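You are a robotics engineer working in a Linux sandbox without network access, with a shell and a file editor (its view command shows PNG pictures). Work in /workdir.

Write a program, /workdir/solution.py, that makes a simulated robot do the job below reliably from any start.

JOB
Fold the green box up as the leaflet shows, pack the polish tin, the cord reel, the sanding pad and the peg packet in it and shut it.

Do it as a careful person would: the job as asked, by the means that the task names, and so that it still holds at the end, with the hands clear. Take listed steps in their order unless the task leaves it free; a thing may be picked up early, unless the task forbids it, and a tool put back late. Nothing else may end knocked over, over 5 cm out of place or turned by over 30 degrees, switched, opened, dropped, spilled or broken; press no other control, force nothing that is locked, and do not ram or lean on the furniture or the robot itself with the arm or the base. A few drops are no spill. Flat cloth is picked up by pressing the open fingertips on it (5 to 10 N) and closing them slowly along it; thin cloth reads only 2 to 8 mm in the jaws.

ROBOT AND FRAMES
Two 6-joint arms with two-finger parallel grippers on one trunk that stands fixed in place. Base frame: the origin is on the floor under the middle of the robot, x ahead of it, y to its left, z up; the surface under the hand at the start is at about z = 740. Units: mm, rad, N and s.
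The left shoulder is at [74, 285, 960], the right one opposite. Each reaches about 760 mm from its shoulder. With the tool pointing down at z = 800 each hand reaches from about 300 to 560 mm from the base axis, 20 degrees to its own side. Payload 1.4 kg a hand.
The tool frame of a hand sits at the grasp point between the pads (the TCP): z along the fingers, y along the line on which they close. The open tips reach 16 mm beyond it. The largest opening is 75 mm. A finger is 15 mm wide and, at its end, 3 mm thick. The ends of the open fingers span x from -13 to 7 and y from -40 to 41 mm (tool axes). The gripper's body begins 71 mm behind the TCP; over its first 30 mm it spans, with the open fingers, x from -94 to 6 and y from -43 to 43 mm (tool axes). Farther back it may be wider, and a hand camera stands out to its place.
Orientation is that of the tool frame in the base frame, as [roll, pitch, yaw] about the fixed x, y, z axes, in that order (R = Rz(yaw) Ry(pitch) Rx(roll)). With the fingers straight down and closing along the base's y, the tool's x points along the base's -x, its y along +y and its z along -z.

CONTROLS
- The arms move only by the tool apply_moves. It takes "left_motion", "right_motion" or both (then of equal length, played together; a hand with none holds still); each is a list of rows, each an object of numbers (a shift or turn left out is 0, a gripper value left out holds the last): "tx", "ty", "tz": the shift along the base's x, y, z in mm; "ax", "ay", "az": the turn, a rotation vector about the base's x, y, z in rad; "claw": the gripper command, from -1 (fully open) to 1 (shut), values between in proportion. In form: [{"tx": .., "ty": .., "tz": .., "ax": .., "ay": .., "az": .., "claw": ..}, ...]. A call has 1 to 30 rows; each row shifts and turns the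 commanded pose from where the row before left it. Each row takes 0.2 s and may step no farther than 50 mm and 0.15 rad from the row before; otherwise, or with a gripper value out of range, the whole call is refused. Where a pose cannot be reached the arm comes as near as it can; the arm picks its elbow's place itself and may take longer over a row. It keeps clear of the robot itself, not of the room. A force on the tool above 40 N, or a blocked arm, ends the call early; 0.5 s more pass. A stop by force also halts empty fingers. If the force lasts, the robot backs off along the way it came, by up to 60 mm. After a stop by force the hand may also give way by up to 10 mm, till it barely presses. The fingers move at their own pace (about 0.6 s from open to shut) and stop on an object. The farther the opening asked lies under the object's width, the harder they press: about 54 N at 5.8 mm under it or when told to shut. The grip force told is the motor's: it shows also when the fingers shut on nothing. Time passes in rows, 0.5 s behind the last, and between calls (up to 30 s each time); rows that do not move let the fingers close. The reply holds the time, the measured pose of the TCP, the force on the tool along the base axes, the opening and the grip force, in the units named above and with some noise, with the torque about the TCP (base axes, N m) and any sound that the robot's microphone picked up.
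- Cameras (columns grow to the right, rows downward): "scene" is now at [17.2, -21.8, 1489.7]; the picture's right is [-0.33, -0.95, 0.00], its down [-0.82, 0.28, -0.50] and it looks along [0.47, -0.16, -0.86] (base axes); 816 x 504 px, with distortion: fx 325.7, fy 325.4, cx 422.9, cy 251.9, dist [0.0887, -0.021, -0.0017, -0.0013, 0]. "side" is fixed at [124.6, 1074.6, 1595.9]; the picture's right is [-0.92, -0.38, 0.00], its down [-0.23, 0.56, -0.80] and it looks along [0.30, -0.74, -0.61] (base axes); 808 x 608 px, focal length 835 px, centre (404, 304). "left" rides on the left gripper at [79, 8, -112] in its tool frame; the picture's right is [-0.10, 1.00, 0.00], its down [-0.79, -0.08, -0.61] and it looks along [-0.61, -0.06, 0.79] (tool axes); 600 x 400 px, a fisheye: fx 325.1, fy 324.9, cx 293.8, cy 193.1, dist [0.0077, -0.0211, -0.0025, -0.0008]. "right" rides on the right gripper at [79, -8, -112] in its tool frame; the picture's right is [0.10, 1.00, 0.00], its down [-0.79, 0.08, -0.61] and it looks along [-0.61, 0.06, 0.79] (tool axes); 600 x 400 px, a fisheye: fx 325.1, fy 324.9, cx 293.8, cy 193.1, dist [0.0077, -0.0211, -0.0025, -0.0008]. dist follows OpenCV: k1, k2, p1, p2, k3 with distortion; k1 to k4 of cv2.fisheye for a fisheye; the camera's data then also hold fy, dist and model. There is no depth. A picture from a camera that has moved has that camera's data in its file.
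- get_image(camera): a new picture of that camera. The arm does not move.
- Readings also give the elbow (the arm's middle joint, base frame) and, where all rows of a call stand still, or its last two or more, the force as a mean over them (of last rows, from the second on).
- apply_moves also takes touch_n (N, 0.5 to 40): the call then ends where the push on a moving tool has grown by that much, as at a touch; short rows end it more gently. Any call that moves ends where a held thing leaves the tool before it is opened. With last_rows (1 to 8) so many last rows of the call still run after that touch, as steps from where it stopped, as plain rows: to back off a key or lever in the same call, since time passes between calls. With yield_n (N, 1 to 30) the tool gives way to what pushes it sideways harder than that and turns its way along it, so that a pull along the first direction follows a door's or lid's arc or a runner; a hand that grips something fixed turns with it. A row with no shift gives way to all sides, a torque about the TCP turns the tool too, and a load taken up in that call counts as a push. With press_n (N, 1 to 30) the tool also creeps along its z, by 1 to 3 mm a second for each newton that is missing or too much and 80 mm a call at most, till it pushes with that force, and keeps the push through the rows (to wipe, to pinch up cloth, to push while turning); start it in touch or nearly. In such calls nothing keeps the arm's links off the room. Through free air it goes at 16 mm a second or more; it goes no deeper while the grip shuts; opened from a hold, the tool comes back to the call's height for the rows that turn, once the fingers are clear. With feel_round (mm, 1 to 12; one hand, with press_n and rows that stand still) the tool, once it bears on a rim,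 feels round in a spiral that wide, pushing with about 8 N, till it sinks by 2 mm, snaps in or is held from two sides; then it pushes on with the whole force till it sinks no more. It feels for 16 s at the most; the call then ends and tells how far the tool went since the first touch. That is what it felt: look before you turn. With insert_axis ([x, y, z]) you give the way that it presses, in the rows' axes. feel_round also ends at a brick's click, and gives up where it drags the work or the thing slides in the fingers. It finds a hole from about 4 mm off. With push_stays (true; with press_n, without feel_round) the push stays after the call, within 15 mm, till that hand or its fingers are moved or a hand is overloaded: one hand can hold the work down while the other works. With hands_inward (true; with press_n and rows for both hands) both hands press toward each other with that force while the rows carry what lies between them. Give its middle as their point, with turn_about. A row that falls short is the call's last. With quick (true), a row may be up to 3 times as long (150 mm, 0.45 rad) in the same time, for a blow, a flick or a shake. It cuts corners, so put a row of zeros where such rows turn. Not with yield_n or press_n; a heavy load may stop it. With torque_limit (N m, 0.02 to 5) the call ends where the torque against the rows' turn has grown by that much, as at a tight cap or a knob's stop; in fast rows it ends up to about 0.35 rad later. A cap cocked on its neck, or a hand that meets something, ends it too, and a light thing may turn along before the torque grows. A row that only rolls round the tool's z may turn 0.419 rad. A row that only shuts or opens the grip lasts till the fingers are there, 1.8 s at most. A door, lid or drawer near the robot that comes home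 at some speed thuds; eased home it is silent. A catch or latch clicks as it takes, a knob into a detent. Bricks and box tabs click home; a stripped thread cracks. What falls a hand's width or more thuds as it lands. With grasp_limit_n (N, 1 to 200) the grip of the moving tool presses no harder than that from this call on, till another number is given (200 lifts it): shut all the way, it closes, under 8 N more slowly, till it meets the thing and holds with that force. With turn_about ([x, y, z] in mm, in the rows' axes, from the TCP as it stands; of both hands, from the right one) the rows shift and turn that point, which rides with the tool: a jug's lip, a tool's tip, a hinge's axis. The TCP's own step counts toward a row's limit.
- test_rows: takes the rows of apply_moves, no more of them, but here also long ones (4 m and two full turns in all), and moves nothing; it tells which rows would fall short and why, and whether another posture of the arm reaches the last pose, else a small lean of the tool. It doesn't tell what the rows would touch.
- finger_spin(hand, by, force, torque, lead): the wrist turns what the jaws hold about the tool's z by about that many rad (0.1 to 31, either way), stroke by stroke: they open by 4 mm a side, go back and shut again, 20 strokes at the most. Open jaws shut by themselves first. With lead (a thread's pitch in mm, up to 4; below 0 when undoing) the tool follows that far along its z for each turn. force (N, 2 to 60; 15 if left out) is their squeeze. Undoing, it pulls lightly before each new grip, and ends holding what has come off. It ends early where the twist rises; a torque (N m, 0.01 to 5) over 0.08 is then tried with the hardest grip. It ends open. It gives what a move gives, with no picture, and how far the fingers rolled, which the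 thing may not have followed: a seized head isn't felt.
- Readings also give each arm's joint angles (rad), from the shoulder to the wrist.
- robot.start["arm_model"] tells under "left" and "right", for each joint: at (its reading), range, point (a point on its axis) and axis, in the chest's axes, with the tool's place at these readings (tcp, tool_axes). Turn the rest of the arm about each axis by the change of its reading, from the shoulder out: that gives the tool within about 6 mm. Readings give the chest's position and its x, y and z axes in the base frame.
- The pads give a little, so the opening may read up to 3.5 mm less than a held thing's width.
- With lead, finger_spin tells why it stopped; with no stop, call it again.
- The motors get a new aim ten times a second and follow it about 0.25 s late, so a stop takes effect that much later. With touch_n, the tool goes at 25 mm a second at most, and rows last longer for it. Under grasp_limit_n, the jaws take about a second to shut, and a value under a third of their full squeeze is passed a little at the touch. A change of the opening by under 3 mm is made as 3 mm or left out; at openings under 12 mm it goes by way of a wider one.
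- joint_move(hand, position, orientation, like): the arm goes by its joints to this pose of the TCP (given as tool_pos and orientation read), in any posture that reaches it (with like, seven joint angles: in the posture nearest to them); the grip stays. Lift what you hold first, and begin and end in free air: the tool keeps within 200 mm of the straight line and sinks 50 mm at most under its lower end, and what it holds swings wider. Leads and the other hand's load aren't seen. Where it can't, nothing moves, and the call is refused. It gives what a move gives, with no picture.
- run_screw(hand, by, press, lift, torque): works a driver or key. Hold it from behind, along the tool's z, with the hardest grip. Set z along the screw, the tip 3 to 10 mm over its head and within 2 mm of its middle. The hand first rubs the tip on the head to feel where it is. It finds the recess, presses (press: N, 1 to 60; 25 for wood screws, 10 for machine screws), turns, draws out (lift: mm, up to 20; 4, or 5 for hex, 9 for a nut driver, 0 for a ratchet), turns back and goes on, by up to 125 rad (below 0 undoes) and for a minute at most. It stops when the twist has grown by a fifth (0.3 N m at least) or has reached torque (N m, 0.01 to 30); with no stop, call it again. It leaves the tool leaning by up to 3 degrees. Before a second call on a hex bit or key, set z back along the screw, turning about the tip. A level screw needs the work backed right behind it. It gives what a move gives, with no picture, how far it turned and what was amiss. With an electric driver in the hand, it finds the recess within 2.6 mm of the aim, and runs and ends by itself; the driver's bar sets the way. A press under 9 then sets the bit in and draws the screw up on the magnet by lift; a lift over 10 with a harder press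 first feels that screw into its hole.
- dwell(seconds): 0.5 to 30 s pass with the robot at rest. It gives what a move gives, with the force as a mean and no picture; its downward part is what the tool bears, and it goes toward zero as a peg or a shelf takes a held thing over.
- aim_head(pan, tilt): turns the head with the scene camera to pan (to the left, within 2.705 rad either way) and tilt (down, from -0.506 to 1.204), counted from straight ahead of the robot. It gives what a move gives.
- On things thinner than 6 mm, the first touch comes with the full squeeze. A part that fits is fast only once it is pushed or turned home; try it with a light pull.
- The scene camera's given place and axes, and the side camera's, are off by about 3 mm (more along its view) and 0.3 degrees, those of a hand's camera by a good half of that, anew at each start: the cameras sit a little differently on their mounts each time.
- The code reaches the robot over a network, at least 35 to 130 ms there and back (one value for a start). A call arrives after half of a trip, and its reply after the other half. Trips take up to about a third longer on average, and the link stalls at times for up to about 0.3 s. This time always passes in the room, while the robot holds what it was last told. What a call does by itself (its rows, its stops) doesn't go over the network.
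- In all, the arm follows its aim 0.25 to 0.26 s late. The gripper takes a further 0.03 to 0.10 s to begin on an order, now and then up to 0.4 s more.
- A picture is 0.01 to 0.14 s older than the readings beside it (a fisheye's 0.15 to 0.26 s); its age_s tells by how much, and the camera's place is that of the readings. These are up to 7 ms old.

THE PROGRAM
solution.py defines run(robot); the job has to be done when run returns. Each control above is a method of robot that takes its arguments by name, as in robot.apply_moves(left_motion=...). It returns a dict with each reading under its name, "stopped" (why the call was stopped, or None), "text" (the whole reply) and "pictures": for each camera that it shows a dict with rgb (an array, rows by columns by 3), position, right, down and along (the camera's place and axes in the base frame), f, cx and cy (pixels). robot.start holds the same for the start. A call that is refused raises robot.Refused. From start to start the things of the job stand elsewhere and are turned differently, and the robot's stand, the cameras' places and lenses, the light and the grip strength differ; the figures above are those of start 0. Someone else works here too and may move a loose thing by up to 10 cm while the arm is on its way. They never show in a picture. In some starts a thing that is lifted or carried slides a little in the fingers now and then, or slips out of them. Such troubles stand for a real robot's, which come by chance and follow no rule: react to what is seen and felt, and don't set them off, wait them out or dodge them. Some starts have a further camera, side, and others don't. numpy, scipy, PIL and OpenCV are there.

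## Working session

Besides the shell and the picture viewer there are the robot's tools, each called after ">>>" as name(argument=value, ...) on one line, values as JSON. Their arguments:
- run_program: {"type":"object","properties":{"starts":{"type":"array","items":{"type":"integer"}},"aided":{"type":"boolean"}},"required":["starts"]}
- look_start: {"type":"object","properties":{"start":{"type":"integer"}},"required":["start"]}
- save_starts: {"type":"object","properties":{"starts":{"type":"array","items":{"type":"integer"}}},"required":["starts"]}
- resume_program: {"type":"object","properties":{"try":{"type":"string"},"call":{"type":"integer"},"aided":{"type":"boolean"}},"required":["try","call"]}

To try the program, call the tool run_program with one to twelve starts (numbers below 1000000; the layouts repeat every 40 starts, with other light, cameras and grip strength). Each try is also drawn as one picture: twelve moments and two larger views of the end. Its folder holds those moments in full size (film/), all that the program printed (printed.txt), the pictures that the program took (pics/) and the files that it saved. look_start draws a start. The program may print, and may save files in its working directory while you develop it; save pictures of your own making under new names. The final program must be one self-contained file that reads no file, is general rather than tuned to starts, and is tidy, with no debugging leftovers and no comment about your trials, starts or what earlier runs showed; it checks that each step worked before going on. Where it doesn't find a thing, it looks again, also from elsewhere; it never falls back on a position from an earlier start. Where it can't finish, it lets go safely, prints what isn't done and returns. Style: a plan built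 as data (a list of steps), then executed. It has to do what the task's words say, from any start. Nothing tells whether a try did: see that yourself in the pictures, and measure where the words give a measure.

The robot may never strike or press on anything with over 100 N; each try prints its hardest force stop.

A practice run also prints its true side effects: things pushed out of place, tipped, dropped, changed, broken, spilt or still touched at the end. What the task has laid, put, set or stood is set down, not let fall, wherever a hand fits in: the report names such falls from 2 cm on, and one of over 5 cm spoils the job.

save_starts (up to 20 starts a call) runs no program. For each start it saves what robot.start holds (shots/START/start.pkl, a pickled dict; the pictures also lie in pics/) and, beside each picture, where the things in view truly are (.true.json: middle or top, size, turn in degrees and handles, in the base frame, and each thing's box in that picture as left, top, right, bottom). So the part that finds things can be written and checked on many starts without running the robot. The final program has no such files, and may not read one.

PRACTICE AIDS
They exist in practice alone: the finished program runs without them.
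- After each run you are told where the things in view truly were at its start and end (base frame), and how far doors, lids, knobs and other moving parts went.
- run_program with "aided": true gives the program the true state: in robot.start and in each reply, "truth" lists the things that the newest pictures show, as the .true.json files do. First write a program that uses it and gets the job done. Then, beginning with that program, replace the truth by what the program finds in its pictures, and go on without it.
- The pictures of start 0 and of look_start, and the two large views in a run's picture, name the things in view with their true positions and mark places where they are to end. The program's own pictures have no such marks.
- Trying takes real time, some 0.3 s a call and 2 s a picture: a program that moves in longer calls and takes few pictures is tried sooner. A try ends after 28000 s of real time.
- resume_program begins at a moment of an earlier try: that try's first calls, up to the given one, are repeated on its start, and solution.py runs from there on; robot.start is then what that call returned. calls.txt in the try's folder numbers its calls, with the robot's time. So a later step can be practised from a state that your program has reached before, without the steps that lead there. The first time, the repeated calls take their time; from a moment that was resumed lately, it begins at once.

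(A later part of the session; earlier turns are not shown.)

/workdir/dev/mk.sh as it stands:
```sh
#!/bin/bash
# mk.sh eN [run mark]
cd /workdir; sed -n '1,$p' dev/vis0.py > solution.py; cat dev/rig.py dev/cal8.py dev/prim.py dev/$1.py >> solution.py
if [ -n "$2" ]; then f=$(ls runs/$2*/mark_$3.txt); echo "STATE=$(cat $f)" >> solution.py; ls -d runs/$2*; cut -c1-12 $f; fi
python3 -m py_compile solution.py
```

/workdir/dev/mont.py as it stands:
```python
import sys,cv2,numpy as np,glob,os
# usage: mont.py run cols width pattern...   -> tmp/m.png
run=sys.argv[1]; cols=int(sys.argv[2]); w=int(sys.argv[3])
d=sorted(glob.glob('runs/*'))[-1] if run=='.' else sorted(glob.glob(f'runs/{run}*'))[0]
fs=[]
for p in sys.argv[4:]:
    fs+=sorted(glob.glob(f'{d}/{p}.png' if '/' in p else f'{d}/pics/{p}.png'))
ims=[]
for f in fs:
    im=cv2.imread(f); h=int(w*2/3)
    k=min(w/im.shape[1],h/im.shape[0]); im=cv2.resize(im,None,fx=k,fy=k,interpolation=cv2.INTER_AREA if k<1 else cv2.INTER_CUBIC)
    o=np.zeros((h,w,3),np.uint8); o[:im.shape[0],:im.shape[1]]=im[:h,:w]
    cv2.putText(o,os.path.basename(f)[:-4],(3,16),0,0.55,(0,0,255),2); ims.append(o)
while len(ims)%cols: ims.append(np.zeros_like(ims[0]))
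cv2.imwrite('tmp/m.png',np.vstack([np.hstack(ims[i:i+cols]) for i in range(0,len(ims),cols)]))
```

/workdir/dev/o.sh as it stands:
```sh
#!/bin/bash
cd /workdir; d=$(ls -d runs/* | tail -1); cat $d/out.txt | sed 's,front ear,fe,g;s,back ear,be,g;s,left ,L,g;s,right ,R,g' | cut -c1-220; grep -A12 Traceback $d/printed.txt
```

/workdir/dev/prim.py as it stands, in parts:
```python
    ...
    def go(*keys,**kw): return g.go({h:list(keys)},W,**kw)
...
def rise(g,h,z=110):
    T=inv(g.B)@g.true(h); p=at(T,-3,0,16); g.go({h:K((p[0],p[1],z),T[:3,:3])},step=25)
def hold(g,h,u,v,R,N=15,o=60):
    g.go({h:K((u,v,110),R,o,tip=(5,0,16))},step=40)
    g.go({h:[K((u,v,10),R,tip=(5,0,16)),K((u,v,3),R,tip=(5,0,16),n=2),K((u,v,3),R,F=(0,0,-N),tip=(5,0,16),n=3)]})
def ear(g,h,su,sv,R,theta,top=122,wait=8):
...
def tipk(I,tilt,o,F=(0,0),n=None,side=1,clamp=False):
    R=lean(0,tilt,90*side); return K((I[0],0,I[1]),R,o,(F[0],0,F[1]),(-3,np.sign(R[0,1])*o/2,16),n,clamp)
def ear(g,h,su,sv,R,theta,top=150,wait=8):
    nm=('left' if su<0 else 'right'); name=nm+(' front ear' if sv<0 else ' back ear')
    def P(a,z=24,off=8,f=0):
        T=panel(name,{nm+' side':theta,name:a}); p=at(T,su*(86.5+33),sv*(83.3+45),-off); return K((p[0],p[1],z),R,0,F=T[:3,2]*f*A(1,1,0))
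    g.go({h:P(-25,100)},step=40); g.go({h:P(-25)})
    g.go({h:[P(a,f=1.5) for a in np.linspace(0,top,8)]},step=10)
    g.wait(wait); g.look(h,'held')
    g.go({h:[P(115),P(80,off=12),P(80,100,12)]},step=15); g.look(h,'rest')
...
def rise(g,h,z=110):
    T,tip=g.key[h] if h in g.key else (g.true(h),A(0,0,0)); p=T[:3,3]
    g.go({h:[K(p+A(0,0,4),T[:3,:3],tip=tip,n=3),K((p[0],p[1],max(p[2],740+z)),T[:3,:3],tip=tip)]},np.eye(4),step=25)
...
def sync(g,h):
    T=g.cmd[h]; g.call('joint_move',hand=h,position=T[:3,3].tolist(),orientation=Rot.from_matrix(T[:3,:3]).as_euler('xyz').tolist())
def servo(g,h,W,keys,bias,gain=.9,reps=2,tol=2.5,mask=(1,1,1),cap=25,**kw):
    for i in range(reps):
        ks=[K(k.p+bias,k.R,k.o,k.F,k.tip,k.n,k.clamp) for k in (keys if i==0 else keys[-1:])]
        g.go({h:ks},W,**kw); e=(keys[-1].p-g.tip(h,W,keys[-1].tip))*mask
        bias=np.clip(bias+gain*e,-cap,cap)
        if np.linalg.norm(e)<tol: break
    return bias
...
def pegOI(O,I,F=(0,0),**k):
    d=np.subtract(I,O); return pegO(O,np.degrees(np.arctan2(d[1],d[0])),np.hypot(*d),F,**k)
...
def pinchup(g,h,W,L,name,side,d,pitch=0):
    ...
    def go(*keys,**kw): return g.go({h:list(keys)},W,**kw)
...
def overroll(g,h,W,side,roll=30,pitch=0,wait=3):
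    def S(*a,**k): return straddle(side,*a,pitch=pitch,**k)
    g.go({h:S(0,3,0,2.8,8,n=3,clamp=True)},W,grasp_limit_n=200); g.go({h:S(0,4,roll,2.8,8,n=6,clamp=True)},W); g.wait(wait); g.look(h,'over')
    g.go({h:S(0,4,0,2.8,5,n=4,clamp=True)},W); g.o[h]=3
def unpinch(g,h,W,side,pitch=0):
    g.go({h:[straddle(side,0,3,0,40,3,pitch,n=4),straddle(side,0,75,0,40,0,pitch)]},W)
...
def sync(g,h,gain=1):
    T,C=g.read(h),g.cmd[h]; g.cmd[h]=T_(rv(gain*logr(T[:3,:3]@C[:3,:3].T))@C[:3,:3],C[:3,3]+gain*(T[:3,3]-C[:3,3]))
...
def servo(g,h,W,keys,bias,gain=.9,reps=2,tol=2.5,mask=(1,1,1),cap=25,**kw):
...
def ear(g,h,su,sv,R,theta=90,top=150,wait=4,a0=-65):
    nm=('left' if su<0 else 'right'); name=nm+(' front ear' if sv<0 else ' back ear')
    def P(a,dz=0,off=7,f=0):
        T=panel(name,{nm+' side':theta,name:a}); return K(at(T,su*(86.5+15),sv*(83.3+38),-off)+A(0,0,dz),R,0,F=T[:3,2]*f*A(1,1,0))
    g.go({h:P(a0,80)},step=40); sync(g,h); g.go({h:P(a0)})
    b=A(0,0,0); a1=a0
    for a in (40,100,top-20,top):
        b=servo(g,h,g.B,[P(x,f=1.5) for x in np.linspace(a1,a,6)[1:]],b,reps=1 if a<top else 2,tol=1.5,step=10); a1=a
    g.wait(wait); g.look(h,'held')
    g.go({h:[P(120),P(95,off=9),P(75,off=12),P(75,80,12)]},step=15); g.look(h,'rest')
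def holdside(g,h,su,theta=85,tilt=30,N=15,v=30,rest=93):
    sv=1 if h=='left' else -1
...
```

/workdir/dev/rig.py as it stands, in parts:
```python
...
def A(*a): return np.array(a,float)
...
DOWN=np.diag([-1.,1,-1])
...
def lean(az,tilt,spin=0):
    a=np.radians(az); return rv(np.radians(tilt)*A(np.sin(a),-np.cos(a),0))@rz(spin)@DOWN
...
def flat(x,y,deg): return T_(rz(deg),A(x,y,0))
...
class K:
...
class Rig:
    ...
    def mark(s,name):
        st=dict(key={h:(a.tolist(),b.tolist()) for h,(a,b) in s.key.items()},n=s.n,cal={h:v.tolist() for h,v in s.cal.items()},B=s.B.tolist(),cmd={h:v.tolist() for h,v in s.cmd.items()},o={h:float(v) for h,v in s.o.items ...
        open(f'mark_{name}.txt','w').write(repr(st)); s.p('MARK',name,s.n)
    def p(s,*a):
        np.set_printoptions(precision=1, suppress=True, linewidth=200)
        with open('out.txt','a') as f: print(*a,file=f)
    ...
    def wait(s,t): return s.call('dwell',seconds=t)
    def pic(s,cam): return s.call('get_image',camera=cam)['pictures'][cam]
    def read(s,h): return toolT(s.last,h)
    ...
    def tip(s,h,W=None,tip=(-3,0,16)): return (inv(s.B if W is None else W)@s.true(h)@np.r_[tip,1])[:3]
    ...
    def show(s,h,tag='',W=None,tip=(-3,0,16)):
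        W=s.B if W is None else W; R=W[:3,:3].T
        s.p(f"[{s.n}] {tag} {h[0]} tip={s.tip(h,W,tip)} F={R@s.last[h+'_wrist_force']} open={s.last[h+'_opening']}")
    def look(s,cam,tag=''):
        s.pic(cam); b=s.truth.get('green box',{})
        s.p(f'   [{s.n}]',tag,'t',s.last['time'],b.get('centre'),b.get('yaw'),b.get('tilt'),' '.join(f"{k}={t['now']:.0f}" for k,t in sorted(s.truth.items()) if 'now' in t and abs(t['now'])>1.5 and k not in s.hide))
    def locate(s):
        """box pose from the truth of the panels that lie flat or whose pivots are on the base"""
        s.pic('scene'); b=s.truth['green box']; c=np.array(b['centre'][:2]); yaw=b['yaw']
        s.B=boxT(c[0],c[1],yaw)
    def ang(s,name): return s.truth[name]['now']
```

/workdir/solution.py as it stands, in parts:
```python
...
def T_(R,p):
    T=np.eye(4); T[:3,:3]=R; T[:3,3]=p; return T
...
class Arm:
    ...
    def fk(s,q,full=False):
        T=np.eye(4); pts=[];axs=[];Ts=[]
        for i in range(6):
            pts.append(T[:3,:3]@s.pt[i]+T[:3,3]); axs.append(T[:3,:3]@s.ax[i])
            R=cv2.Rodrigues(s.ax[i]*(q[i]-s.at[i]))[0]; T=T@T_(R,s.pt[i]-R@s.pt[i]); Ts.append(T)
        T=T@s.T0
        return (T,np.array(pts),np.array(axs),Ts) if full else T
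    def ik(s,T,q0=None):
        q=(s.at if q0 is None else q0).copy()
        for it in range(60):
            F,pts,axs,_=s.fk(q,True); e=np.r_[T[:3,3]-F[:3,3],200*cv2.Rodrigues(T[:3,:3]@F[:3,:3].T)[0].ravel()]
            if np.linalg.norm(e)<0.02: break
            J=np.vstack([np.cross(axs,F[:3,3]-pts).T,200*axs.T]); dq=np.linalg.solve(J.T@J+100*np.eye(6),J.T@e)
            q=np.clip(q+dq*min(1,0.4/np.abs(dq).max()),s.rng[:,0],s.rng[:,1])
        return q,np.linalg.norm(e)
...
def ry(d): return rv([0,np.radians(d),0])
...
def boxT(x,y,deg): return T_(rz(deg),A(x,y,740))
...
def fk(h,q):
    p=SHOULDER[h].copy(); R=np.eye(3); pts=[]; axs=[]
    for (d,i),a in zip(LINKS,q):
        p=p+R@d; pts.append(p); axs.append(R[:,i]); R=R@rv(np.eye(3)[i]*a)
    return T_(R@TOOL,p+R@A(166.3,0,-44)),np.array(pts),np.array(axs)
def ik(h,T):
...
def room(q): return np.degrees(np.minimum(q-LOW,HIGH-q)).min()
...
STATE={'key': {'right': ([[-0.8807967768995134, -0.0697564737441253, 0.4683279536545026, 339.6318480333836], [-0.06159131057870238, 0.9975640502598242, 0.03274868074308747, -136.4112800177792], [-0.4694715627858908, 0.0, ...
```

```bash
cd /workdir; dev/o.sh; python3 dev/mont.py . 3 600 '*'
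```

```text
[341] 5 r tip=[ 8.57  1.45 51.6 ] F=[-0.49  0.13  3.5 ] open=0.0
   [342]  t 661.0 [378.0, -41.0, 742.0] 4.0 0 front wall=91 inner wall=121 Lfe=90 Lside=90 Rside=91 wall top=58
[343] 12 r tip=[ 8.   1.5 50.4] F=[-0.7  0.4 10.6] open=0.0
   [344]  t 662.5 [378.0, -41.0, 741.0] 4.0 0 front wall=90 inner wall=119 Lfe=90 Lside=90 Rside=91 wall top=60
  [345] TEXT heard: click, click
[345] 20 r tip=[ 8.6  1.7 47.8] F=[-1.9  1.  18.6] open=0.0
   [346]  t 663.9 [378.0, -41.0, 741.0] 4.0 0 front wall=90 inner wall=101 Lfe=90 Lside=90 Rside=91 wall top=80
[347] 28 r tip=[ 7.8  3.9 45.1] F=[-0.9 -2.5 25.9] open=0.0
   [348]  t 665.4 [378.0, -41.0, 741.0] 4.0 0 front wall=90 inner wall=91 Lfe=90 Lside=90 Rside=91 wall top=90
[349] 34 r tip=[ 7.9  5.6 41.6] F=[-2.  -2.3 28.4] open=0.0
   [350]  t 666.8 [378.0, -41.0, 741.0] 4.0 0 front wall=90 inner wall=87 Lfe=90 Lside=90 Rside=91 wall top=94
MARK p 350
   [353]  t 669.3 [378.0, -42.0, 741.0] 4.0 0 front wall=90 inner wall=87 Lfe=90 Lside=90 Rside=91 wall top=94
   [355]  t 672.1 [378.0, -42.0, 741.0] 4.0 0 front wall=89 inner wall=87 Lfe=90 Lside=90 Rside=91 wall top=92
MARK g 355
```

View /workdir/tmp/m.png

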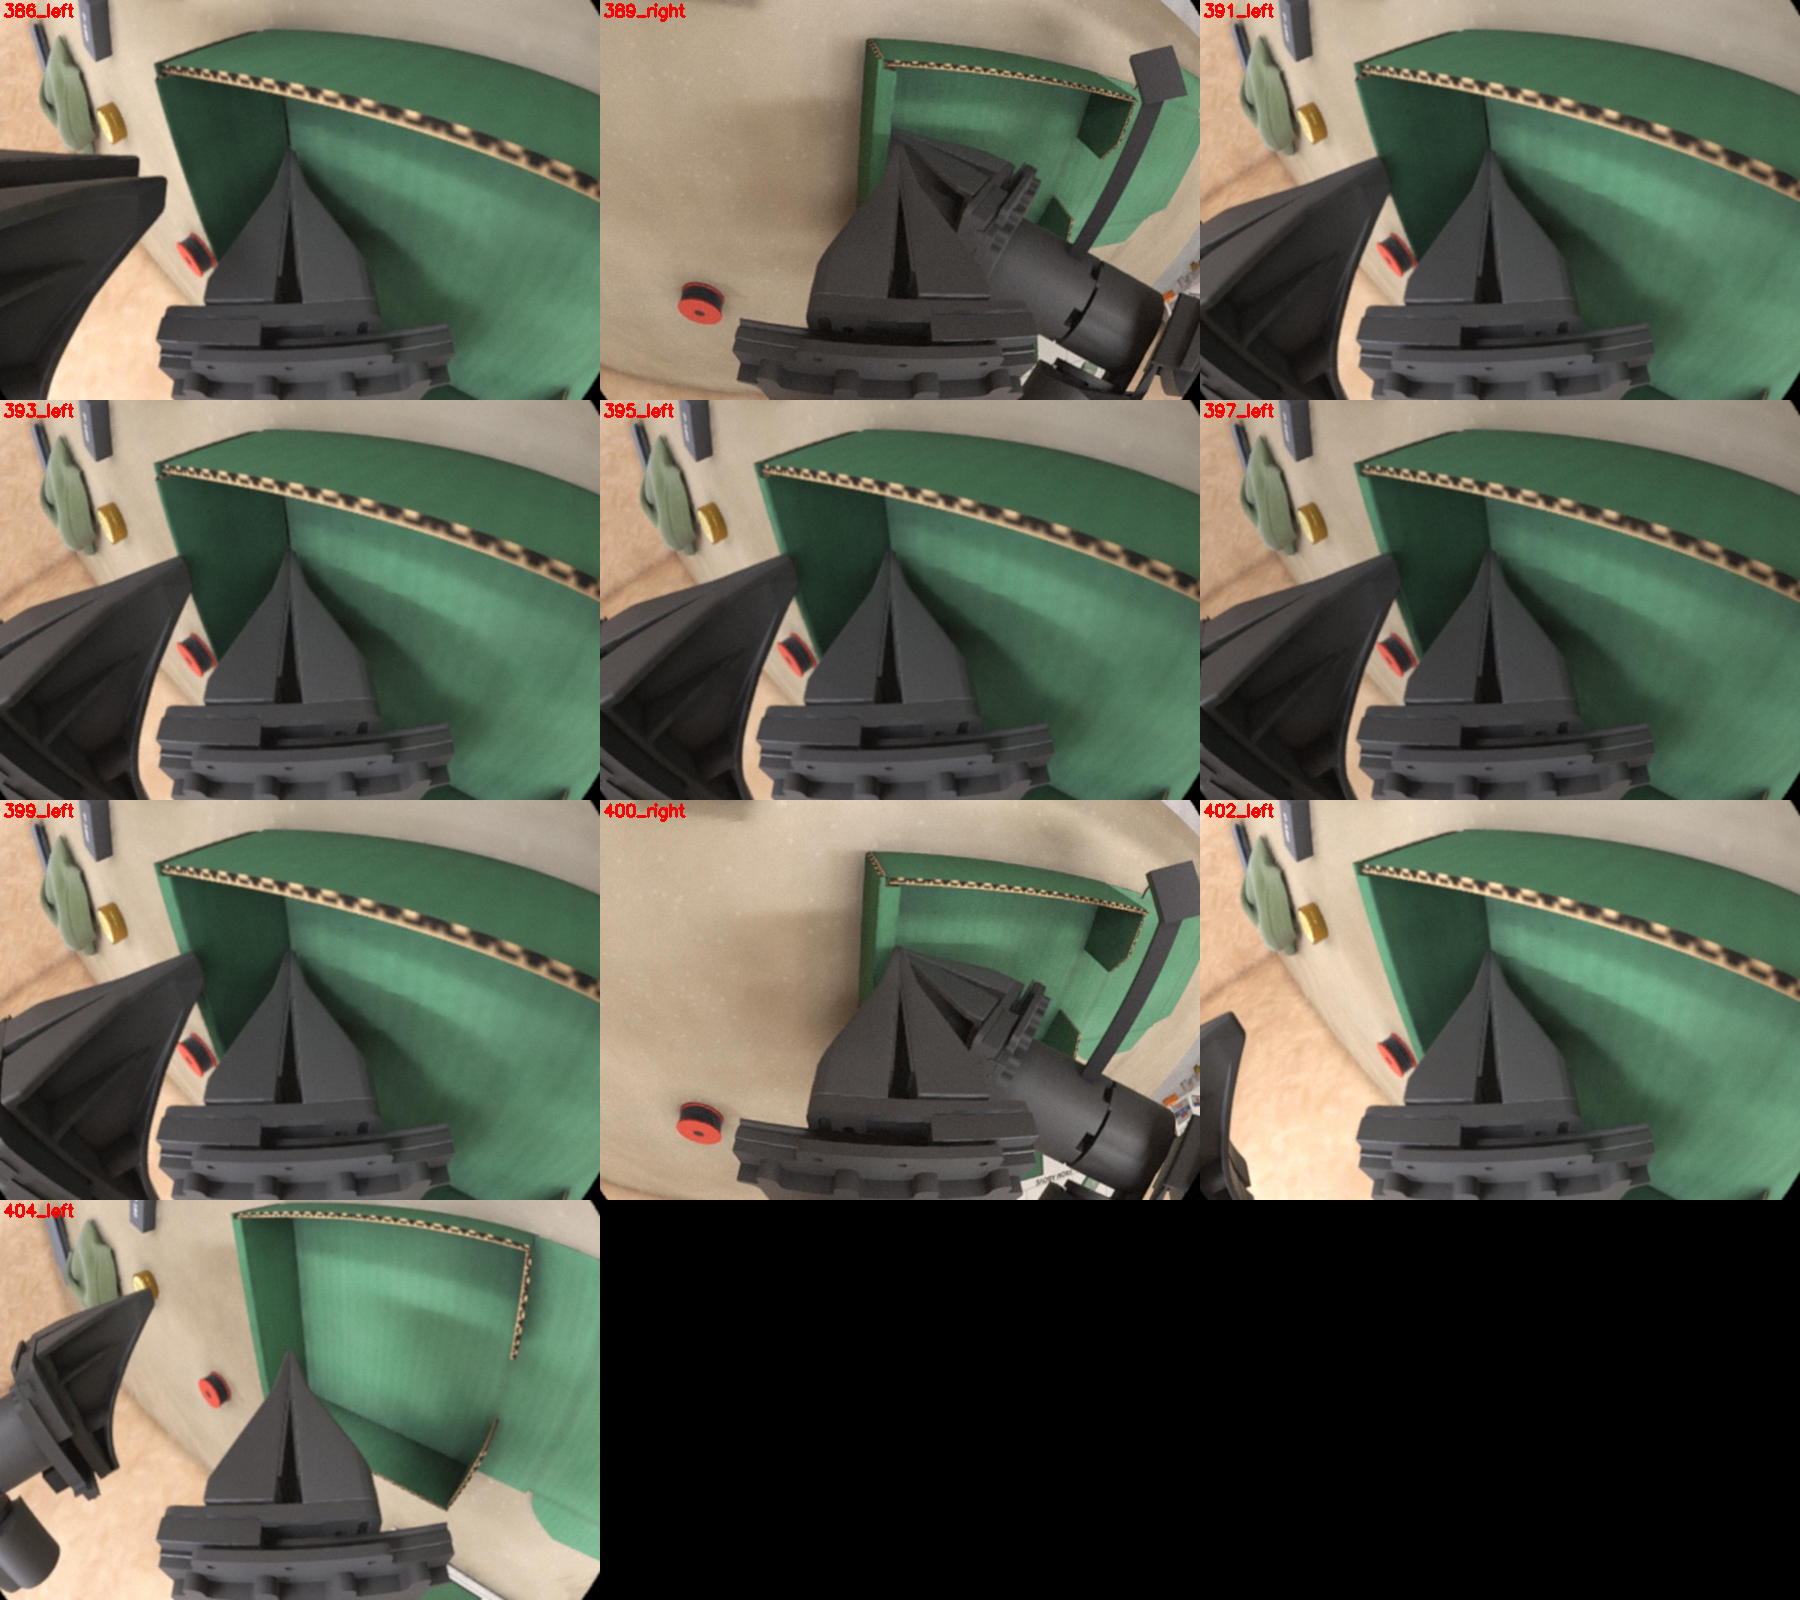

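```bash
cd /workdir; cat >> dev/prim.py <<'E'
def sweep3(g,h,W,R,name,r=30,start=40,k=0.22,rest=60,top=170,wait=3,F=12):
    R=W[:3,:3].T@g.B[:3,:3]@R
    def P(a,f=0,off=4.5,d=(0,0,0)):
        t=np.radians(a); n=A(np.sin(t),0,np.cos(t))
        return K(A(-r*np.cos(t),0,1.4+r*np.sin(t))-off*n+d,R,0,F=f*n)
    def f(a): return max(0,k*np.radians(a-max(rest,.6*a))/r*1000)
    g.go({h:P(start,off=10,d=(0,0,75))},W,step=40); sync(g,h); g.go({h:P(start,off=10)},W)
    bias=A(0,0,0); a0=start
    for a in [*np.arange(top,95,-20)[::-1],top,top]:
        g.go({h:[P(b,f(b),d=bias) for b in np.linspace(a0,a,5)[1:]]},W,step=8); a0=a
        e=P(a).p-g.tip(h,W); bias=np.clip(bias+e*A(1,0,1),-25,25); g.pic(h); g.p('    ',g.n,name,a,g.ang(name),e,bias,g.last[h+'_wrist_force'])
    g.wait(wait); g.look(h)
    g.go({h:[P(a,f(a)*.3) for a in np.linspace(top-10,start+25,6)]+[P(start+25,d=(0,0,70))]},W,step=12)
    g.look(h,'rest')
E
cat > dev/e35.py <<'E'
def run(robot):
    g=Rig(robot,STATE); L='left'; g.hide=('left back ear','right back ear','left front ear','right front ear','left side','right side','front wall','wall top','inner wall')
    g.go({'right':K((0,-200,130),DOWN)},step=40); g.go({L:K((-40,330,170),DOWN)},step=40); g.locate()
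    for nm,W,side,Ln in (('right lid wing',flat(82,230,180),1,40),('left lid wing',flat(-82,230,0),-1,40),('lid flap',flat(0,297.5,-90),1,39)):
        W=pinchup(g,L,g.B@W,Ln,nm,side,24); overroll(g,L,W,side,30); unpinch(g,L,W,side); g.locate(); g.look(L,'rest')
    g.mark('c')
    g.go({'right':K((0,0,130),lean(90,30,90),30)},step=40)
    hold(g,'right',0,152,lean(90,38,90),N=18,o=40); g.locate()
    sweep3(g,L,g.B@flat(82,250,180),lean(-90,25,-90),'right lid wing')
    sweep3(g,L,g.B@flat(-82,250,0),lean(-90,25,-90),'left lid wing'); g.mark('w')
E
dev/mk.sh e35 052 g
```

```text
runs/052_start8
{'key': {'ri
```

>>> resume_program(try="runs/052_start8", call=355, aided=true)

```text
start 8: the program ran to its end; ended at 841 s after 120 calls; force stops 0; side effects: kit box lid is still touched; picture: runs/053_start8/film.png
truly, at the start (base frame, mm): green box middle [384.0, -27.0, 741.0], turned 3.0 degrees; polish tin middle [382.0, -286.0, 750.0], turned 178.0 degrees; green box inside top [384.0, -25.0, 743.0], turned 3.0 degrees; cord reel middle [547.0, -278.0, 751.0], turned 79.0 degrees; sanding pad middle [291.0, -368.0, 750.0], turned -25.0 degrees; peg packet middle [245.0, -227.0, 750.0], turned 78.0 degrees; green box left side middle [274.0, -32.0, 741.0], turned to 0.0 degrees (shut 90.0, open 0.0); green box left back ear middle [269.0, 78.0, 741.0], turned to 0.0 degrees (shut 90.0, open 0.0); green box left front ear middle [280.0, -145.0, 741.0], turned to -0.0 degrees (shut 90.0, open 0.0); green box back wall middle [379.0, 84.0, 741.0], turned to -0.0 degrees (shut 90.0, open 0.0); green box front wall middle [390.0, -138.0, 741.0], turned to -0.0 degrees (shut 90.0, open 0.0); green box wall top middle [391.0, -165.0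, 741.0], turned to -0.0 degrees (shut 90.0, open 0.0); green box left lid wing middle [273.0, 187.0, 741.0], turned to 0.0 degrees (shut 90.0, open 0.0); green box inner wall middle [393.0, -192.0, 741.0], turned to 0.0 degrees (shut 90.0, open 0.0); green box right side middle [495.0, -21.0, 741.0], turned to 0.0 degrees (shut 90.0, open 0.0); green box lid middle [374.0, 189.0, 741.0], turned to 0.0 degrees (shut 90.0, open 0.0)
truly, at the end (base frame, mm): green box middle [372.0, -40.0, 742.0], turned 4.0 degrees; polish tin middle [420.0, -422.0, 750.0], turned 178.0 degrees; green box inside top [372.0, -39.0, 743.0], turned 4.0 degrees; peg packet middle [245.0, -227.0, 750.0], turned 78.0 degrees; green box back wall middle [364.0, 70.0, 741.0], turned to -0.1 degrees (shut 90.0, open 0.0); green box lid middle [357.0, 176.0, 741.0], turned to 0.2 degrees (shut 90.0, open 0.0); green box right back ear middle [425.0, 50.0, 765.0], turned to 83.4 degrees (shut 90.0, open 0.0); green box left back ear middle [307.0, 40.0, 765.0], turned to 86.4 degrees (shut 90.0, open 0.0); green box left lid wing middle [278.0, 173.0, 760.0], turned to 99.1 degrees (shut 90.0, open 0.0); green box right lid wing middle [435.0, 184.0, 760.0], turned to 101.5 degrees (shut 90.0, open 0.0); green box lid flap middle [351.0, 265.0, 759.0], turned to 64.1 degrees (shut 90.0, open 0.0); green box right side middle [458.0, -34.0, 766.0], turned to 91.0 degrees (shut 90.0, open 0.0); green box left side middle [286.0, -46.0, 766.0], turned to 90.4 degrees (shut 90.0, open 0.0); green box inner wall middle [377.0, -120.0, 766.0], turned to 87.3 degrees (shut 90.0, open 0.0); green box wall top middle [377.0, -124.0, 789.0], turned to 91.9 degrees (shut 90.0, open 0.0); green box front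 wall middle [378.0, -127.0, 766.0], turned to 89.4 degrees (shut 90.0, open 0.0)
truly, parts that move: green box left side turns from 90 (shut) to 0 (open) degrees: 0 at the start, 0 to 90.4 on the way, 90.4 at the end; green box left back ear turns from 90 (shut) to 0 (open) degrees: 0 at the start, 0 to 86.8 on the way, 86.4 at the end; green box left front ear turns from 90 (shut) to 0 (open) degrees: -0 at the start, -0 to 90 on the way, 89.6 at the end; green box back wall turns from 90 (shut) to 0 (open) degrees: -0 at the start, -0.2 to -0 on the way, -0.1 at the end; green box front wall turns from 90 (shut) to 0 (open) degrees: -0 at the start, -0 to 90.6 on the way, 89.4 at the end; green box wall top turns from 90 (shut) to 0 (open) degrees: -0 at the start, -0 to 93.8 on the way, 91.9 at the end; green box left lid wing turns from 90 (shut) to 0 (open) degrees: 0 at the start, 0 to 169.7 on the way, 99.1 at the end; green box inner wall turns from 90 (shut) to 0 (open) degrees: 0 at the start, 0 to 120.7 on the way, 87.3 at the end
```

```bash
cd /workdir; dev/o.sh
```

```text
   [363] rolled open=46.8 Rlid wing=5.4 tip=[ 2.61 -1.91 12.47]
   [380] wiggled 13 open=11.1 Rlid wing=75.0 tip=[-8.5 -1.7  1.2]
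   [384] over t 718.2 [376.0, -41.0, 742.0] 3.0 0 Rlid wing=116
   [388] rest t 722.0 [375.0, -41.0, 742.0] 3.0 0 Rlid wing=65
   [393] rolled open=43.2 Llid wing=14.6 tip=[-3.7  2.3 11.6]
   [404] wiggled 8 open=2.4 Llid wing=87.7 tip=[-4.   6.4  1.8]
   [408] over t 752.5 [373.0, -41.0, 742.0] 4.0 0 Llid wing=117 Rlid wing=65
   [412] rest t 756.3 [371.0, -39.0, 741.0] 4.0 0 Llid wing=66 Rlid wing=65
   [417] rolled open=52.5 lid flap=47.4 tip=[-6.3 -1.3 15.6]
   [427] wiggled 7 open=3.0 lid flap=87.2 tip=[-1.4 -3.2  1.5]
   [431] over t 785.8 [372.0, -40.0, 742.0] 4.0 0 Llid wing=66 lid flap=114 Rlid wing=65
   [435] rest t 789.6 [371.0, -41.0, 742.0] 4.0 0 Llid wing=66 lid flap=64 Rlid wing=65
MARK c 435
     443 Rlid wing 110 106.9 [2.6 0.2 6.3] [2.6 0.  6.3] [6.4, 2.0, 0.4]
     445 Rlid wing 130 129.3 [1.1 1.  2.1] [3.8 0.  8.5] [1.6, 1.0, 2.6]
     447 Rlid wing 150 152.3 [-1.   2.   1.7] [ 2.8  0.  10.2] [2.2, -0.6, 3.5]
     449 Rlid wing 170 167.5 [ 1.3  1.9 -0.2] [4.1 0.  9.9] [3.4, 0.5, 3.3]
     451 Rlid wing 170 168.8 [1.  2.1 0.3] [ 5.1  0.  10.3] [3.6, -0.6, 3.6]
     453 Rlid wing 170 172.0 [-2.9  2.7  1.3] [ 2.2  0.  11.6] [3.2, -0.8, 2.9]
   [455]  t 816.8 [372.0, -40.0, 742.0] 4.0 0 Llid wing=66 lid flap=64 Rlid wing=172
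   [457] rest t 820.8 [372.0, -40.0, 742.0] 4.0 0 Llid wing=66 lid flap=64 Rlid wing=102
     461 Llid wing 110 104.4 [-2.6  0.5 -1. ] [-2.6  0.  -1. ] [-5.0, -0.3, 1.4]
     463 Llid wing 130 115.0 [3.7 0.2 0.5] [ 1.1  0.  -0.5] [-4.0, 0.0, 2.2]
     465 Llid wing 150 132.9 [ 8.1 -0.6  1.8] [9.2 0.  1.3] [-7.0, -1.6, 6.6]
     467 Llid wing 170 168.9 [ 7.5 -1.   3.1] [16.7  0.   4.4] [-0.4, -0.4, 6.8]
     469 Llid wing 170 169.7 [ 6.7 -1.   3.4] [23.4  0.   7.7] [-3.0, -1.3, 4.0]
     471 Llid wing 170 168.8 [ 6.6 -1.3  2.7] [25.   0.  10.5] [-4.2, -2.1, 4.0]
   [473]  t 837.5 [372.0, -40.0, 742.0] 4.0 0 Llid wing=169 lid flap=64 Rlid wing=102
   [475] rest t 841.1 [372.0, -40.0, 742.0] 4.0 0 Llid wing=99 lid flap=64 Rlid wing=102
MARK w 475
```

```bash
cd /workdir; cat >> dev/prim.py <<'E'
def lidpt(b,t,l,off=0):
    b,t=np.radians([b,t]); return A(-48*np.cos(b)-l*np.cos(t)-off*np.sin(t),1.4+48*np.sin(b)+l*np.sin(t)-off*np.cos(t))
E
cat > dev/e36.py <<'E'
def run(robot):
    g=Rig(robot,STATE); L='left'; Rr='right'; g.hide=('left front ear','right front ear','left side','right side','front wall','wall top','inner wall')
    rise(g,Rr); g.locate(); hold(g,Rr,0,-50,lean(90,35,90),N=18,o=40); g.locate()
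    W=g.B@flat(0,86.5,-90)
    def C(t,tilt,o=3,r=8,dx=0,**k):
        P=lidpt(t,t,163); s=np.radians(90+tilt); return K((P[0]-r*np.cos(s)+dx,0,P[1]+r*np.sin(s)),lean(180,tilt,90),o,**k)
    g.go({L:C(0,0,44,90,-8)},W,step=40); sync(g,L); g.go({L:[C(0,0,44,8,-6),C(0,0,14,8,-2,n=3),C(0,0,n=5,clamp=True)]},W,grasp_limit_n=200); g.o[L]=3; g.look(L)
    g.go({L:[C(t,tl,clamp=True) for t,tl in ((10,0),(20,0),(30,0),(40,5),(50,14),(60,23),(70,32),(78,38))]},W,step=15); g.wait(2); g.look('scene','up'); g.show(L,'',W)
    g.go({L:[C(t,tl,clamp=True) for t,tl in ((65,30),(55,22),(45,15))]+[C(45,15,40,n=4),C(45,15,40,60)]},W,step=15); g.look('scene','rest'); g.mark('a')
    def Q(b,t,l,tilt,o,off=3,F=0,**k): 
        tt=np.radians(t); return tipk(lidpt(b,t,l,off),tilt,o,F=F*A(np.sin(tt),np.cos(tt)),**k)
    g.go({L:[tipk((-230,250),20,0),tipk((-250,120),58,0),Q(30,25,150,58,0,off=10)]},W,step=30); sync(g,L); g.look('scene','behind')
    for b,t in ((45,50),(62,75),(75,95)):
        g.go({L:[Q(b-7,t-10,145,58,0,F=.5),Q(b,t,145,58,0,F=.5)]},W,step=15); g.look('scene',f'{b} {t}')
    g.go({L:[Q(80,95,90,55,0,F=1),Q(88,95,42,55,0,F=1.5),Q(88,95,42,55,50,F=1.5,n=5)]},W,step=15); g.look('scene','low'); g.mark('b')
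    g.go({L:[Q(90,110,42,55,50,F=2)]},W,step=8); g.look('scene','110')
    T,tip=g.key[Rr]; g.go({Rr:[K((0,-50,8),lean(90,35,90),40,tip=(5,0,16),n=3),K((0,-80,75),lean(90,35,90),0),K((0,-120,75),lean(90,35,0),0),K((0,-110,30),lean(90,35,0),0),K((0,-91,30),lean(90,35,0),0)]}); g.look('scene','brace')
    for t in (125,140,150,160):
        O=A(-1.4,34); I=lidpt(90,t,42,1.5); tt=np.radians(t)
        k=Q(90,t,42,55,50,F=2.5,n=3) if t<130 else pegOI(O,I,2.5*A(np.sin(tt),np.cos(tt)),side=1,n=3)
        g.go({L:k},W,step=8); g.look('scene',str(t)); g.show(L,'',W,k.tip)
    g.pic(L); g.pic(Rr); g.pic('side'); g.mark('c')
E
dev/mk.sh e36 053 w
```

```text
runs/053_start8
{'key': {'ri
```

>>> resume_program(try="runs/053_start8", call=475, aided=true)

```text
start 8: the program ran to its end; ended at 896 s after 39 calls; force stops 0; side effects: kit box front is still touched; kit box lid is still touched; picture: runs/054_start8/film.png
truly, at the start (base frame, mm): green box middle [384.0, -27.0, 741.0], turned 3.0 degrees; polish tin middle [382.0, -286.0, 750.0], turned 178.0 degrees; green box inside top [384.0, -25.0, 743.0], turned 3.0 degrees; cord reel middle [547.0, -278.0, 751.0], turned 79.0 degrees; sanding pad middle [291.0, -368.0, 750.0], turned -25.0 degrees; peg packet middle [245.0, -227.0, 750.0], turned 78.0 degrees; green box left side middle [274.0, -32.0, 741.0], turned to 0.0 degrees (shut 90.0, open 0.0); green box left back ear middle [269.0, 78.0, 741.0], turned to 0.0 degrees (shut 90.0, open 0.0); green box left front ear middle [280.0, -145.0, 741.0], turned to -0.0 degrees (shut 90.0, open 0.0); green box back wall middle [379.0, 84.0, 741.0], turned to -0.0 degrees (shut 90.0, open 0.0); green box front wall middle [390.0, -138.0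, 741.0], turned to -0.0 degrees (shut 90.0, open 0.0); green box wall top middle [391.0, -165.0, 741.0], turned to -0.0 degrees (shut 90.0, open 0.0); green box left lid wing middle [273.0, 187.0, 741.0], turned to 0.0 degrees (shut 90.0, open 0.0); green box inner wall middle [393.0, -192.0, 741.0], turned to 0.0 degrees (shut 90.0, open 0.0); green box right side middle [495.0, -21.0, 741.0], turned to 0.0 degrees (shut 90.0, open 0.0); green box lid middle [374.0, 189.0, 741.0], turned to 0.0 degrees (shut 90.0, open 0.0)
truly, at the end (base frame, mm): green box middle [389.0, -52.0, 741.0], turned 7.0 degrees; polish tin middle [420.0, -422.0, 750.0], turned 178.0 degrees; green box inside top [389.0, -51.0, 743.0], turned 7.0 degrees; cord reel middle [547.0, -278.0, 751.0], turned 79.0 degrees; sanding pad middle [291.0, -368.0, 750.0], turned -25.0 degrees; peg packet middle [245.0, -227.0, 750.0], turned 78.0 degrees; green box wall top middle [399.0, -135.0, 789.0], turned to 91.0 degrees (shut 90.0, open 0.0); green box front wall middle [400.0, -138.0, 766.0], turned to 89.4 degrees (shut 90.0, open 0.0); green box lid middle [383.0, 5.0, 800.0], turned to 127.4 degrees (shut 90.0, open 0.0); green box inner wall middle [399.0, -131.0, 766.0], turned to 88.1 degrees (shut 90.0, open 0.0); green box left front ear middle [343.0, -142.0, 765.0], turned to 89.6 degrees (shut 90.0, open 0.0); green box back wall middle [377.0, 56.0, 752.0], turned to 25.0 degrees (shut 90.0, open 0.0); green box left lid wing middle [308.0, -15.0, 785.0], turned to 108.6 degrees (shut 90.0, open 0.0); green box left back ear middle [302.0, -6.0, 765.0], turned to 169.8 degrees (shut 90.0, open 0.0); green box lid flap middle [393.0, -85.0, 844.0], turned to 7.0 degrees (shut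 90.0, open 0.0); green box right lid wing middle [459.0, 3.0, 786.0], turned to 110.2 degrees (shut 90.0, open 0.0)
truly, parts that move: green box left side turns from 90 (shut) to 0 (open) degrees: 0 at the start, 0 to 90.4 on the way, 90.3 at the end; green box left back ear turns from 90 (shut) to 0 (open) degrees: 0 at the start, 0 to 169.8 on the way, 169.8 at the end; green box left front ear turns from 90 (shut) to 0 (open) degrees: -0 at the start, -0 to 89.6 on the way, 89.6 at the end; green box back wall turns from 90 (shut) to 0 (open) degrees: -0 at the start, -0.2 to 25 on the way, 25 at the end; green box front wall turns from 90 (shut) to 0 (open) degrees: -0 at the start, -0 to 89.4 on the way, 89.4 at the end; green box wall top turns from 90 (shut) to 0 (open) degrees: -0 at the start, -0 to 92.3 on the way, 91 at the end; green box left lid wing turns from 90 (shut) to 0 (open) degrees: 0 at the start, 0 to 169.7 on the way, 108.6 at the end; green box inner wall turns from 90 (shut) to 0 (open) degrees: 0 at the start, 0 to 88.1 on the way, 88.1 at the end
```

```bash
cd /workdir; dev/o.sh
```

```text
   [483]  t 855.3 [371.0, -47.0, 741.0] 4.0 0 Lbe=86 Llid wing=99 lid flap=90 Rbe=83 Rlid wing=102
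UNREACH L[-102.4    0.   191.5] [-33.   42.  -31.2  97.7  19.2 -33.7]
UNREACH L[-67.9   0.  206.5] [-38.9  66.3 -75.9 126.7  23.9 -41.9]
UNREACH L[-38.9   0.  214.1] [-42.6  68.6 -75.9 131.   26.1 -47.6]
   [487] up t 865.4 [402.0, -50.0, 741.0] -2.0 0 Lbe=155 Llid wing=110 lid=128 lid flap=-30 Rbe=83 Rlid wing=102
[487]  l tip=[ 61.   45.5 143. ] F=[ 4.3 -3.6  7.3] open=3.3
UNREACH L[-85.2   0.  199.6] [-36.8  53.3 -50.3 111.8  23.3 -39.2]
UNREACH L[-118.     0.   181.7] [-31.   38.4 -23.2  92.1  18.8 -31.4]
UNREACH L[-133.7    0.   208.6] [-26.6  31.5 -20.2  90.8  13.8 -25.9]
   [489] rest t 871.3 [390.0, -46.0, 741.0] 7.0 0 Lbe=91 Llid wing=110 lid=49 lid flap=7 Rbe=88 Rlid wing=102
MARK a 489
   [491] behind t 874.9 [390.0, -46.0, 741.0] 7.0 0 Lbe=91 Llid wing=99 lid=49 lid flap=7 Rbe=88 Rlid wing=102
   [493] 45 50 t 876.7 [390.0, -46.0, 741.0] 7.0 0 Lbe=91 Llid wing=99 lid=54 lid flap=7 Rbe=88 Rlid wing=102
   [495] 62 75 t 878.5 [390.0, -46.0, 741.0] 7.0 0 Lbe=91 Llid wing=99 lid=74 lid flap=7 Rbe=88 Rlid wing=102
   [497] 75 95 t 880.1 [390.0, -46.0, 741.0] 7.0 0 Lbe=91 Llid wing=99 lid=88 lid flap=7 Rbe=88 Rlid wing=102
   [499] low t 883.4 [390.0, -46.0, 741.0] 7.0 0 back wall=20 Lbe=138 Llid wing=109 lid=102 lid flap=7 Rbe=88 Rlid wing=110
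MARK b 499
   [501] 110 t 884.4 [390.0, -46.0, 741.0] 7.0 0 back wall=19 Lbe=148 Llid wing=109 lid=109 lid flap=7 Rbe=88 Rlid wing=110
   [503] brace t 890.2 [389.0, -52.0, 741.0] 7.0 0 back wall=18 Lbe=144 Llid wing=108 lid=106 lid flap=7 Rbe=88 Rlid wing=110
   [505] 125 t 891.5 [389.0, -52.0, 741.0] 7.0 0 back wall=18 Lbe=160 Llid wing=109 lid=120 lid flap=7 Rbe=158 Rlid wing=110
[505]  l tip=[23.7 -1.5 87.5] F=[-3.1 -2.   3.1] open=50.4
   [507] 140 t 892.7 [389.0, -52.0, 741.0] 7.0 0 back wall=23 Lbe=168 Llid wing=109 lid=127 lid flap=7 Rbe=158 Rlid wing=110
[507]  l tip=[ 1.8 -1.4 42.1] F=[-4.5 -2.2  4.8] open=53.1
   [509] 150 t 893.9 [389.0, -52.0, 741.0] 7.0 0 back wall=24 Lbe=170 Llid wing=109 lid=127 lid flap=7 Rbe=158 Rlid wing=110
[509]  l tip=[ 4.1 -1.3 42.5] F=[-2.9  1.1  5.8] open=53.1
   [511] 160 t 895.7 [389.0, -52.0, 741.0] 7.0 0 back wall=25 Lbe=170 Llid wing=109 lid=127 lid flap=7 Rbe=158 Rlid wing=110
[511]  l tip=[ 4.  -1.  42.2] F=[-2.  -0.3  5. ] open=49.8
MARK c 514
```

```bash
cd /workdir; cat > tmp/r1.py <<'E'
import sys; sys.path.insert(0,'/workdir')
from solution import *
def m(h,W,k):
    T=W@T_(k.R,k.p-k.R@k.tip); q=ik(h,T); e=np.linalg.norm(fk(h,q)[0][:3,3]-T[:3,3]); return room(q)-e
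for bx,by in ((372,-40),(400,-40),(372,-120),(400,-160),(350,-120)):
  W=boxT(bx,by,0)@flat(0,86.5,-90)
  for pitch in (0,-20,-35,-50):
    def C(t,tilt,o=3,r=8,dx=0,**k):
        P=lidpt(t,t,163); s=np.radians(90+tilt); return K((P[0]-r*np.cos(s)+dx,0,P[1]+r*np.sin(s)),lean(180,tilt,90)@ry(pitch),o,**k)
    print(bx,by,pitch,(W[:3,:3]@C(0,0).R)[:,2],[round(m('left',W,C(t,tl))) for t,tl in ((0,0),(20,0),(40,5),(50,14),(60,23),(70,32),(78,38),(90,50))])
E
python3 tmp/r1.py
```

```text
372 -40 0 [ 0.  0. -1.] [55, 40, 24, 13, -2, -22, -58, -118]
372 -40 -20 [ 0.34 -0.   -0.94] [39, 45, 48, 36, 22, 5, -10, -68]
372 -40 -35 [ 0.57 -0.   -0.82] [23, 29, 42, 53, 41, 25, 12, -19]
372 -40 -50 [ 0.77  0.   -0.64] [10, 13, 26, 37, 41, 33, 29, 10]
400 -40 0 [ 0.  0. -1.] [51, 37, 22, 10, -6, -40, -75, -134]
400 -40 -20 [ 0.34 -0.   -0.94] [46, 52, 48, 36, 22, 5, -12, -80]
400 -40 -35 [ 0.57 -0.   -0.82] [30, 35, 47, 56, 43, 27, 13, -22]
400 -40 -50 [ 0.77  0.   -0.64] [16, 19, 31, 41, 43, 35, 30, 16]
372 -120 0 [ 0.  0. -1.] [52, 38, 20, 4, -19, -75, -114, -179]
372 -120 -20 [ 0.34 -0.   -0.94] [45, 52, 43, 28, 10, -16, -62, -136]
372 -120 -35 [ 0.57 -0.   -0.82] [30, 36, 52, 46, 29, 9, -12, -92]
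372 -120 -50 [ 0.77  0.   -0.64] [18, 22, 37, 45, 37, 32, 17, -35]
400 -160 0 [ 0.  0. -1.] [46, 33, 13, -9, -64, -118, -159, -226]
400 -160 -20 [ 0.34 -0.   -0.94] [57, 60, 39, 22, -1, -61, -106, -181]
400 -160 -35 [ 0.57 -0.   -0.82] [41, 47, 59, 42, 23, -5, -55, -136]
400 -160 -50 [ 0.77  0.   -0.64] [29, 33, 48, 44, 37, 27, 7, -75]
350 -120 0 [ 0.  0. -1.] [55, 40, 22, 7, -13, -62, -102, -168]
350 -120 -20 [ 0.34 -0.   -0.94] [40, 47, 44, 28, 11, -12, -54, -128]
350 -120 -35 [ 0.57 -0.   -0.82] [25, 32, 49, 45, 28, 8, -11, -88]
350 -120 -50 [ 0.77  0.   -0.64] [13, 18, 35, 43, 36, 29, 13, -35]
```

```bash
cd /workdir; python3 - <<'E'
s=open('dev/e36.py').read()
s=s.replace("    W=g.B@flat(0,86.5,-90)\n","    rise(g,L)\n    for su in (1,-1): ear(g,L,su,1,lean(-90,35,-90),90,165,a0=68)\n    g.mark('e'); W=g.B@flat(0,86.5,-90)\n")
s=s.replace("lean(180,tilt,90),o,**k)","lean(180,tilt,90)@ry(-38),o,tip=(3,0,16),**k)").replace("K((P[0]-r*np.cos(s)+dx,0,","K((P[0]-r*np.cos(s)+dx,15,")
open('dev/e36.py','w').write(s)
s=open('dev/prim.py').read()
s=s.replace("    for a in (40,100,top-20,top):\n        b=servo(g,h,g.B,[P(x,f=1.5) for x in np.linspace(a1,a,6)[1:]],b,reps=1 if a<top else 2,tol=1.5,step=10); a1=a\n    g.wait(wait); g.look(h,'held')\n    g.go({h:[P(120),P(95,off=9),P(75,off=12),P(75,80,12)]},step=15); g.look(h,'rest')\n","    for a in [x for x in (40,100,top-20,top) if x>a0]:\n        b=servo(g,h,g.B,[P(x,f=1.5) for x in np.linspace(a1,a,6)[1:]],b,reps=1 if a<top else 2,tol=1.5,step=10); a1=a\n    g.wait(wait); g.look(h,'held')\n    g.go({h:[P(120),P(95,off=9),P(75,off=12),P(75,80,12)]},step=15); g.look(h,'rest')\n")
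open('dev/prim.py','w').write(s)
E
dev/mk.sh e36 053 w
```

```text
runs/053_start8
{'key': {'ri
```

>>> resume_program(try="runs/053_start8", call=475, aided=true)

```text
start 8: the program ran to its end; ended at 927 s after 59 calls; force stops 1, the hardest at 40 N; side effects: kit box lid is still touched; picture: runs/055_start8/film.png
truly, at the start (base frame, mm): green box middle [384.0, -27.0, 741.0], turned 3.0 degrees; polish tin middle [382.0, -286.0, 750.0], turned 178.0 degrees; green box inside top [384.0, -25.0, 743.0], turned 3.0 degrees; cord reel middle [547.0, -278.0, 751.0], turned 79.0 degrees; sanding pad middle [291.0, -368.0, 750.0], turned -25.0 degrees; peg packet middle [245.0, -227.0, 750.0], turned 78.0 degrees; green box left side middle [274.0, -32.0, 741.0], turned to 0.0 degrees (shut 90.0, open 0.0); green box left back ear middle [269.0, 78.0, 741.0], turned to 0.0 degrees (shut 90.0, open 0.0); green box left front ear middle [280.0, -145.0, 741.0], turned to -0.0 degrees (shut 90.0, open 0.0); green box back wall middle [379.0, 84.0, 741.0], turned to -0.0 degrees (shut 90.0, open 0.0); green box front wall middle [390.0, -138.0, 741.0], turned to -0.0 degrees (shut 90.0, open 0.0); green box wall top middle [391.0, -165.0, 741.0], turned to -0.0 degrees (shut 90.0, open 0.0); green box left lid wing middle [273.0, 187.0, 741.0], turned to 0.0 degrees (shut 90.0, open 0.0); green box inner wall middle [393.0, -192.0, 741.0], turned to 0.0 degrees (shut 90.0, open 0.0); green box right side middle [495.0, -21.0, 741.0], turned to 0.0 degrees (shut 90.0, open 0.0); green box lid middle [374.0, 189.0, 741.0], turned to 0.0 degrees (shut 90.0, open 0.0)
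truly, at the end (base frame, mm): green box middle [392.0, -187.0, 741.0], turned 4.0 degrees; polish tin middle [420.0, -422.0, 750.0], turned 178.0 degrees; green box inside top [392.0, -185.0, 743.0], turned 4.0 degrees; cord reel middle [547.0, -278.0, 751.0], turned 79.0 degrees; sanding pad middle [291.0, -368.0, 750.0], turned -25.0 degrees; peg packet middle [245.0, -227.0, 750.0], turned 78.0 degrees; green box lid middle [379.0, -8.0, 826.0], turned to 31.1 degrees (shut 90.0, open 0.0); green box right back ear middle [445.0, -97.0, 765.0], turned to 84.8 degrees (shut 90.0, open 0.0); green box back wall middle [384.0, -78.0, 751.0], turned to 22.9 degrees (shut 90.0, open 0.0); green box left lid wing middle [301.0, -27.0, 840.0], turned to 98.9 degrees (shut 90.0, open 0.0); green box right side middle [478.0, -180.0, 766.0], turned to 90.6 degrees (shut 90.0, open 0.0); green box left back ear middle [327.0, -111.0, 765.0], turned to 96.9 degrees (shut 90.0, open 0.0); green box right lid wing middle [458.0, -16.0, 840.0], turned to 101.4 degrees (shut 90.0, open 0.0); green box lid flap middle [377.0, 31.0, 910.0], turned to 61.4 degrees (shut 90.0, open 0.0); green box left side middle [306.0, -193.0, 766.0], turned to 90.3 degrees (shut 90.0, open 0.0); green box wall top middle [398.0, -270.0, 789.0], turned to 91.5 degrees (shut 90.0, open 0.0)
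truly, parts that move: green box left side turns from 90 (shut) to 0 (open) degrees: 0 at the start, 0 to 90.4 on the way, 90.3 at the end; green box left back ear turns from 90 (shut) to 0 (open) degrees: 0 at the start, 0 to 165.4 on the way, 96.9 at the end; green box left front ear turns from 90 (shut) to 0 (open) degrees: -0 at the start, -0 to 89.6 on the way, 89.6 at the end; green box back wall turns from 90 (shut) to 0 (open) degrees: -0 at the start, -0.1 to 60.8 on the way, 22.9 at the end; green box front wall turns from 90 (shut) to 0 (open) degrees: -0 at the start, -0 to 89.4 on the way, 89.4 at the end; green box wall top turns from 90 (shut) to 0 (open) degrees: -0 at the start, -0 to 91.9 on the way, 91.5 at the end; green box left lid wing turns from 90 (shut) to 0 (open) degrees: 0 at the start, 0 to 99.1 on the way, 98.9 at the end; green box inner wall turns from 90 (shut) to 0 (open) degrees: 0 at the start, 0 to 87.6 on the way, 87.6 at the end
```

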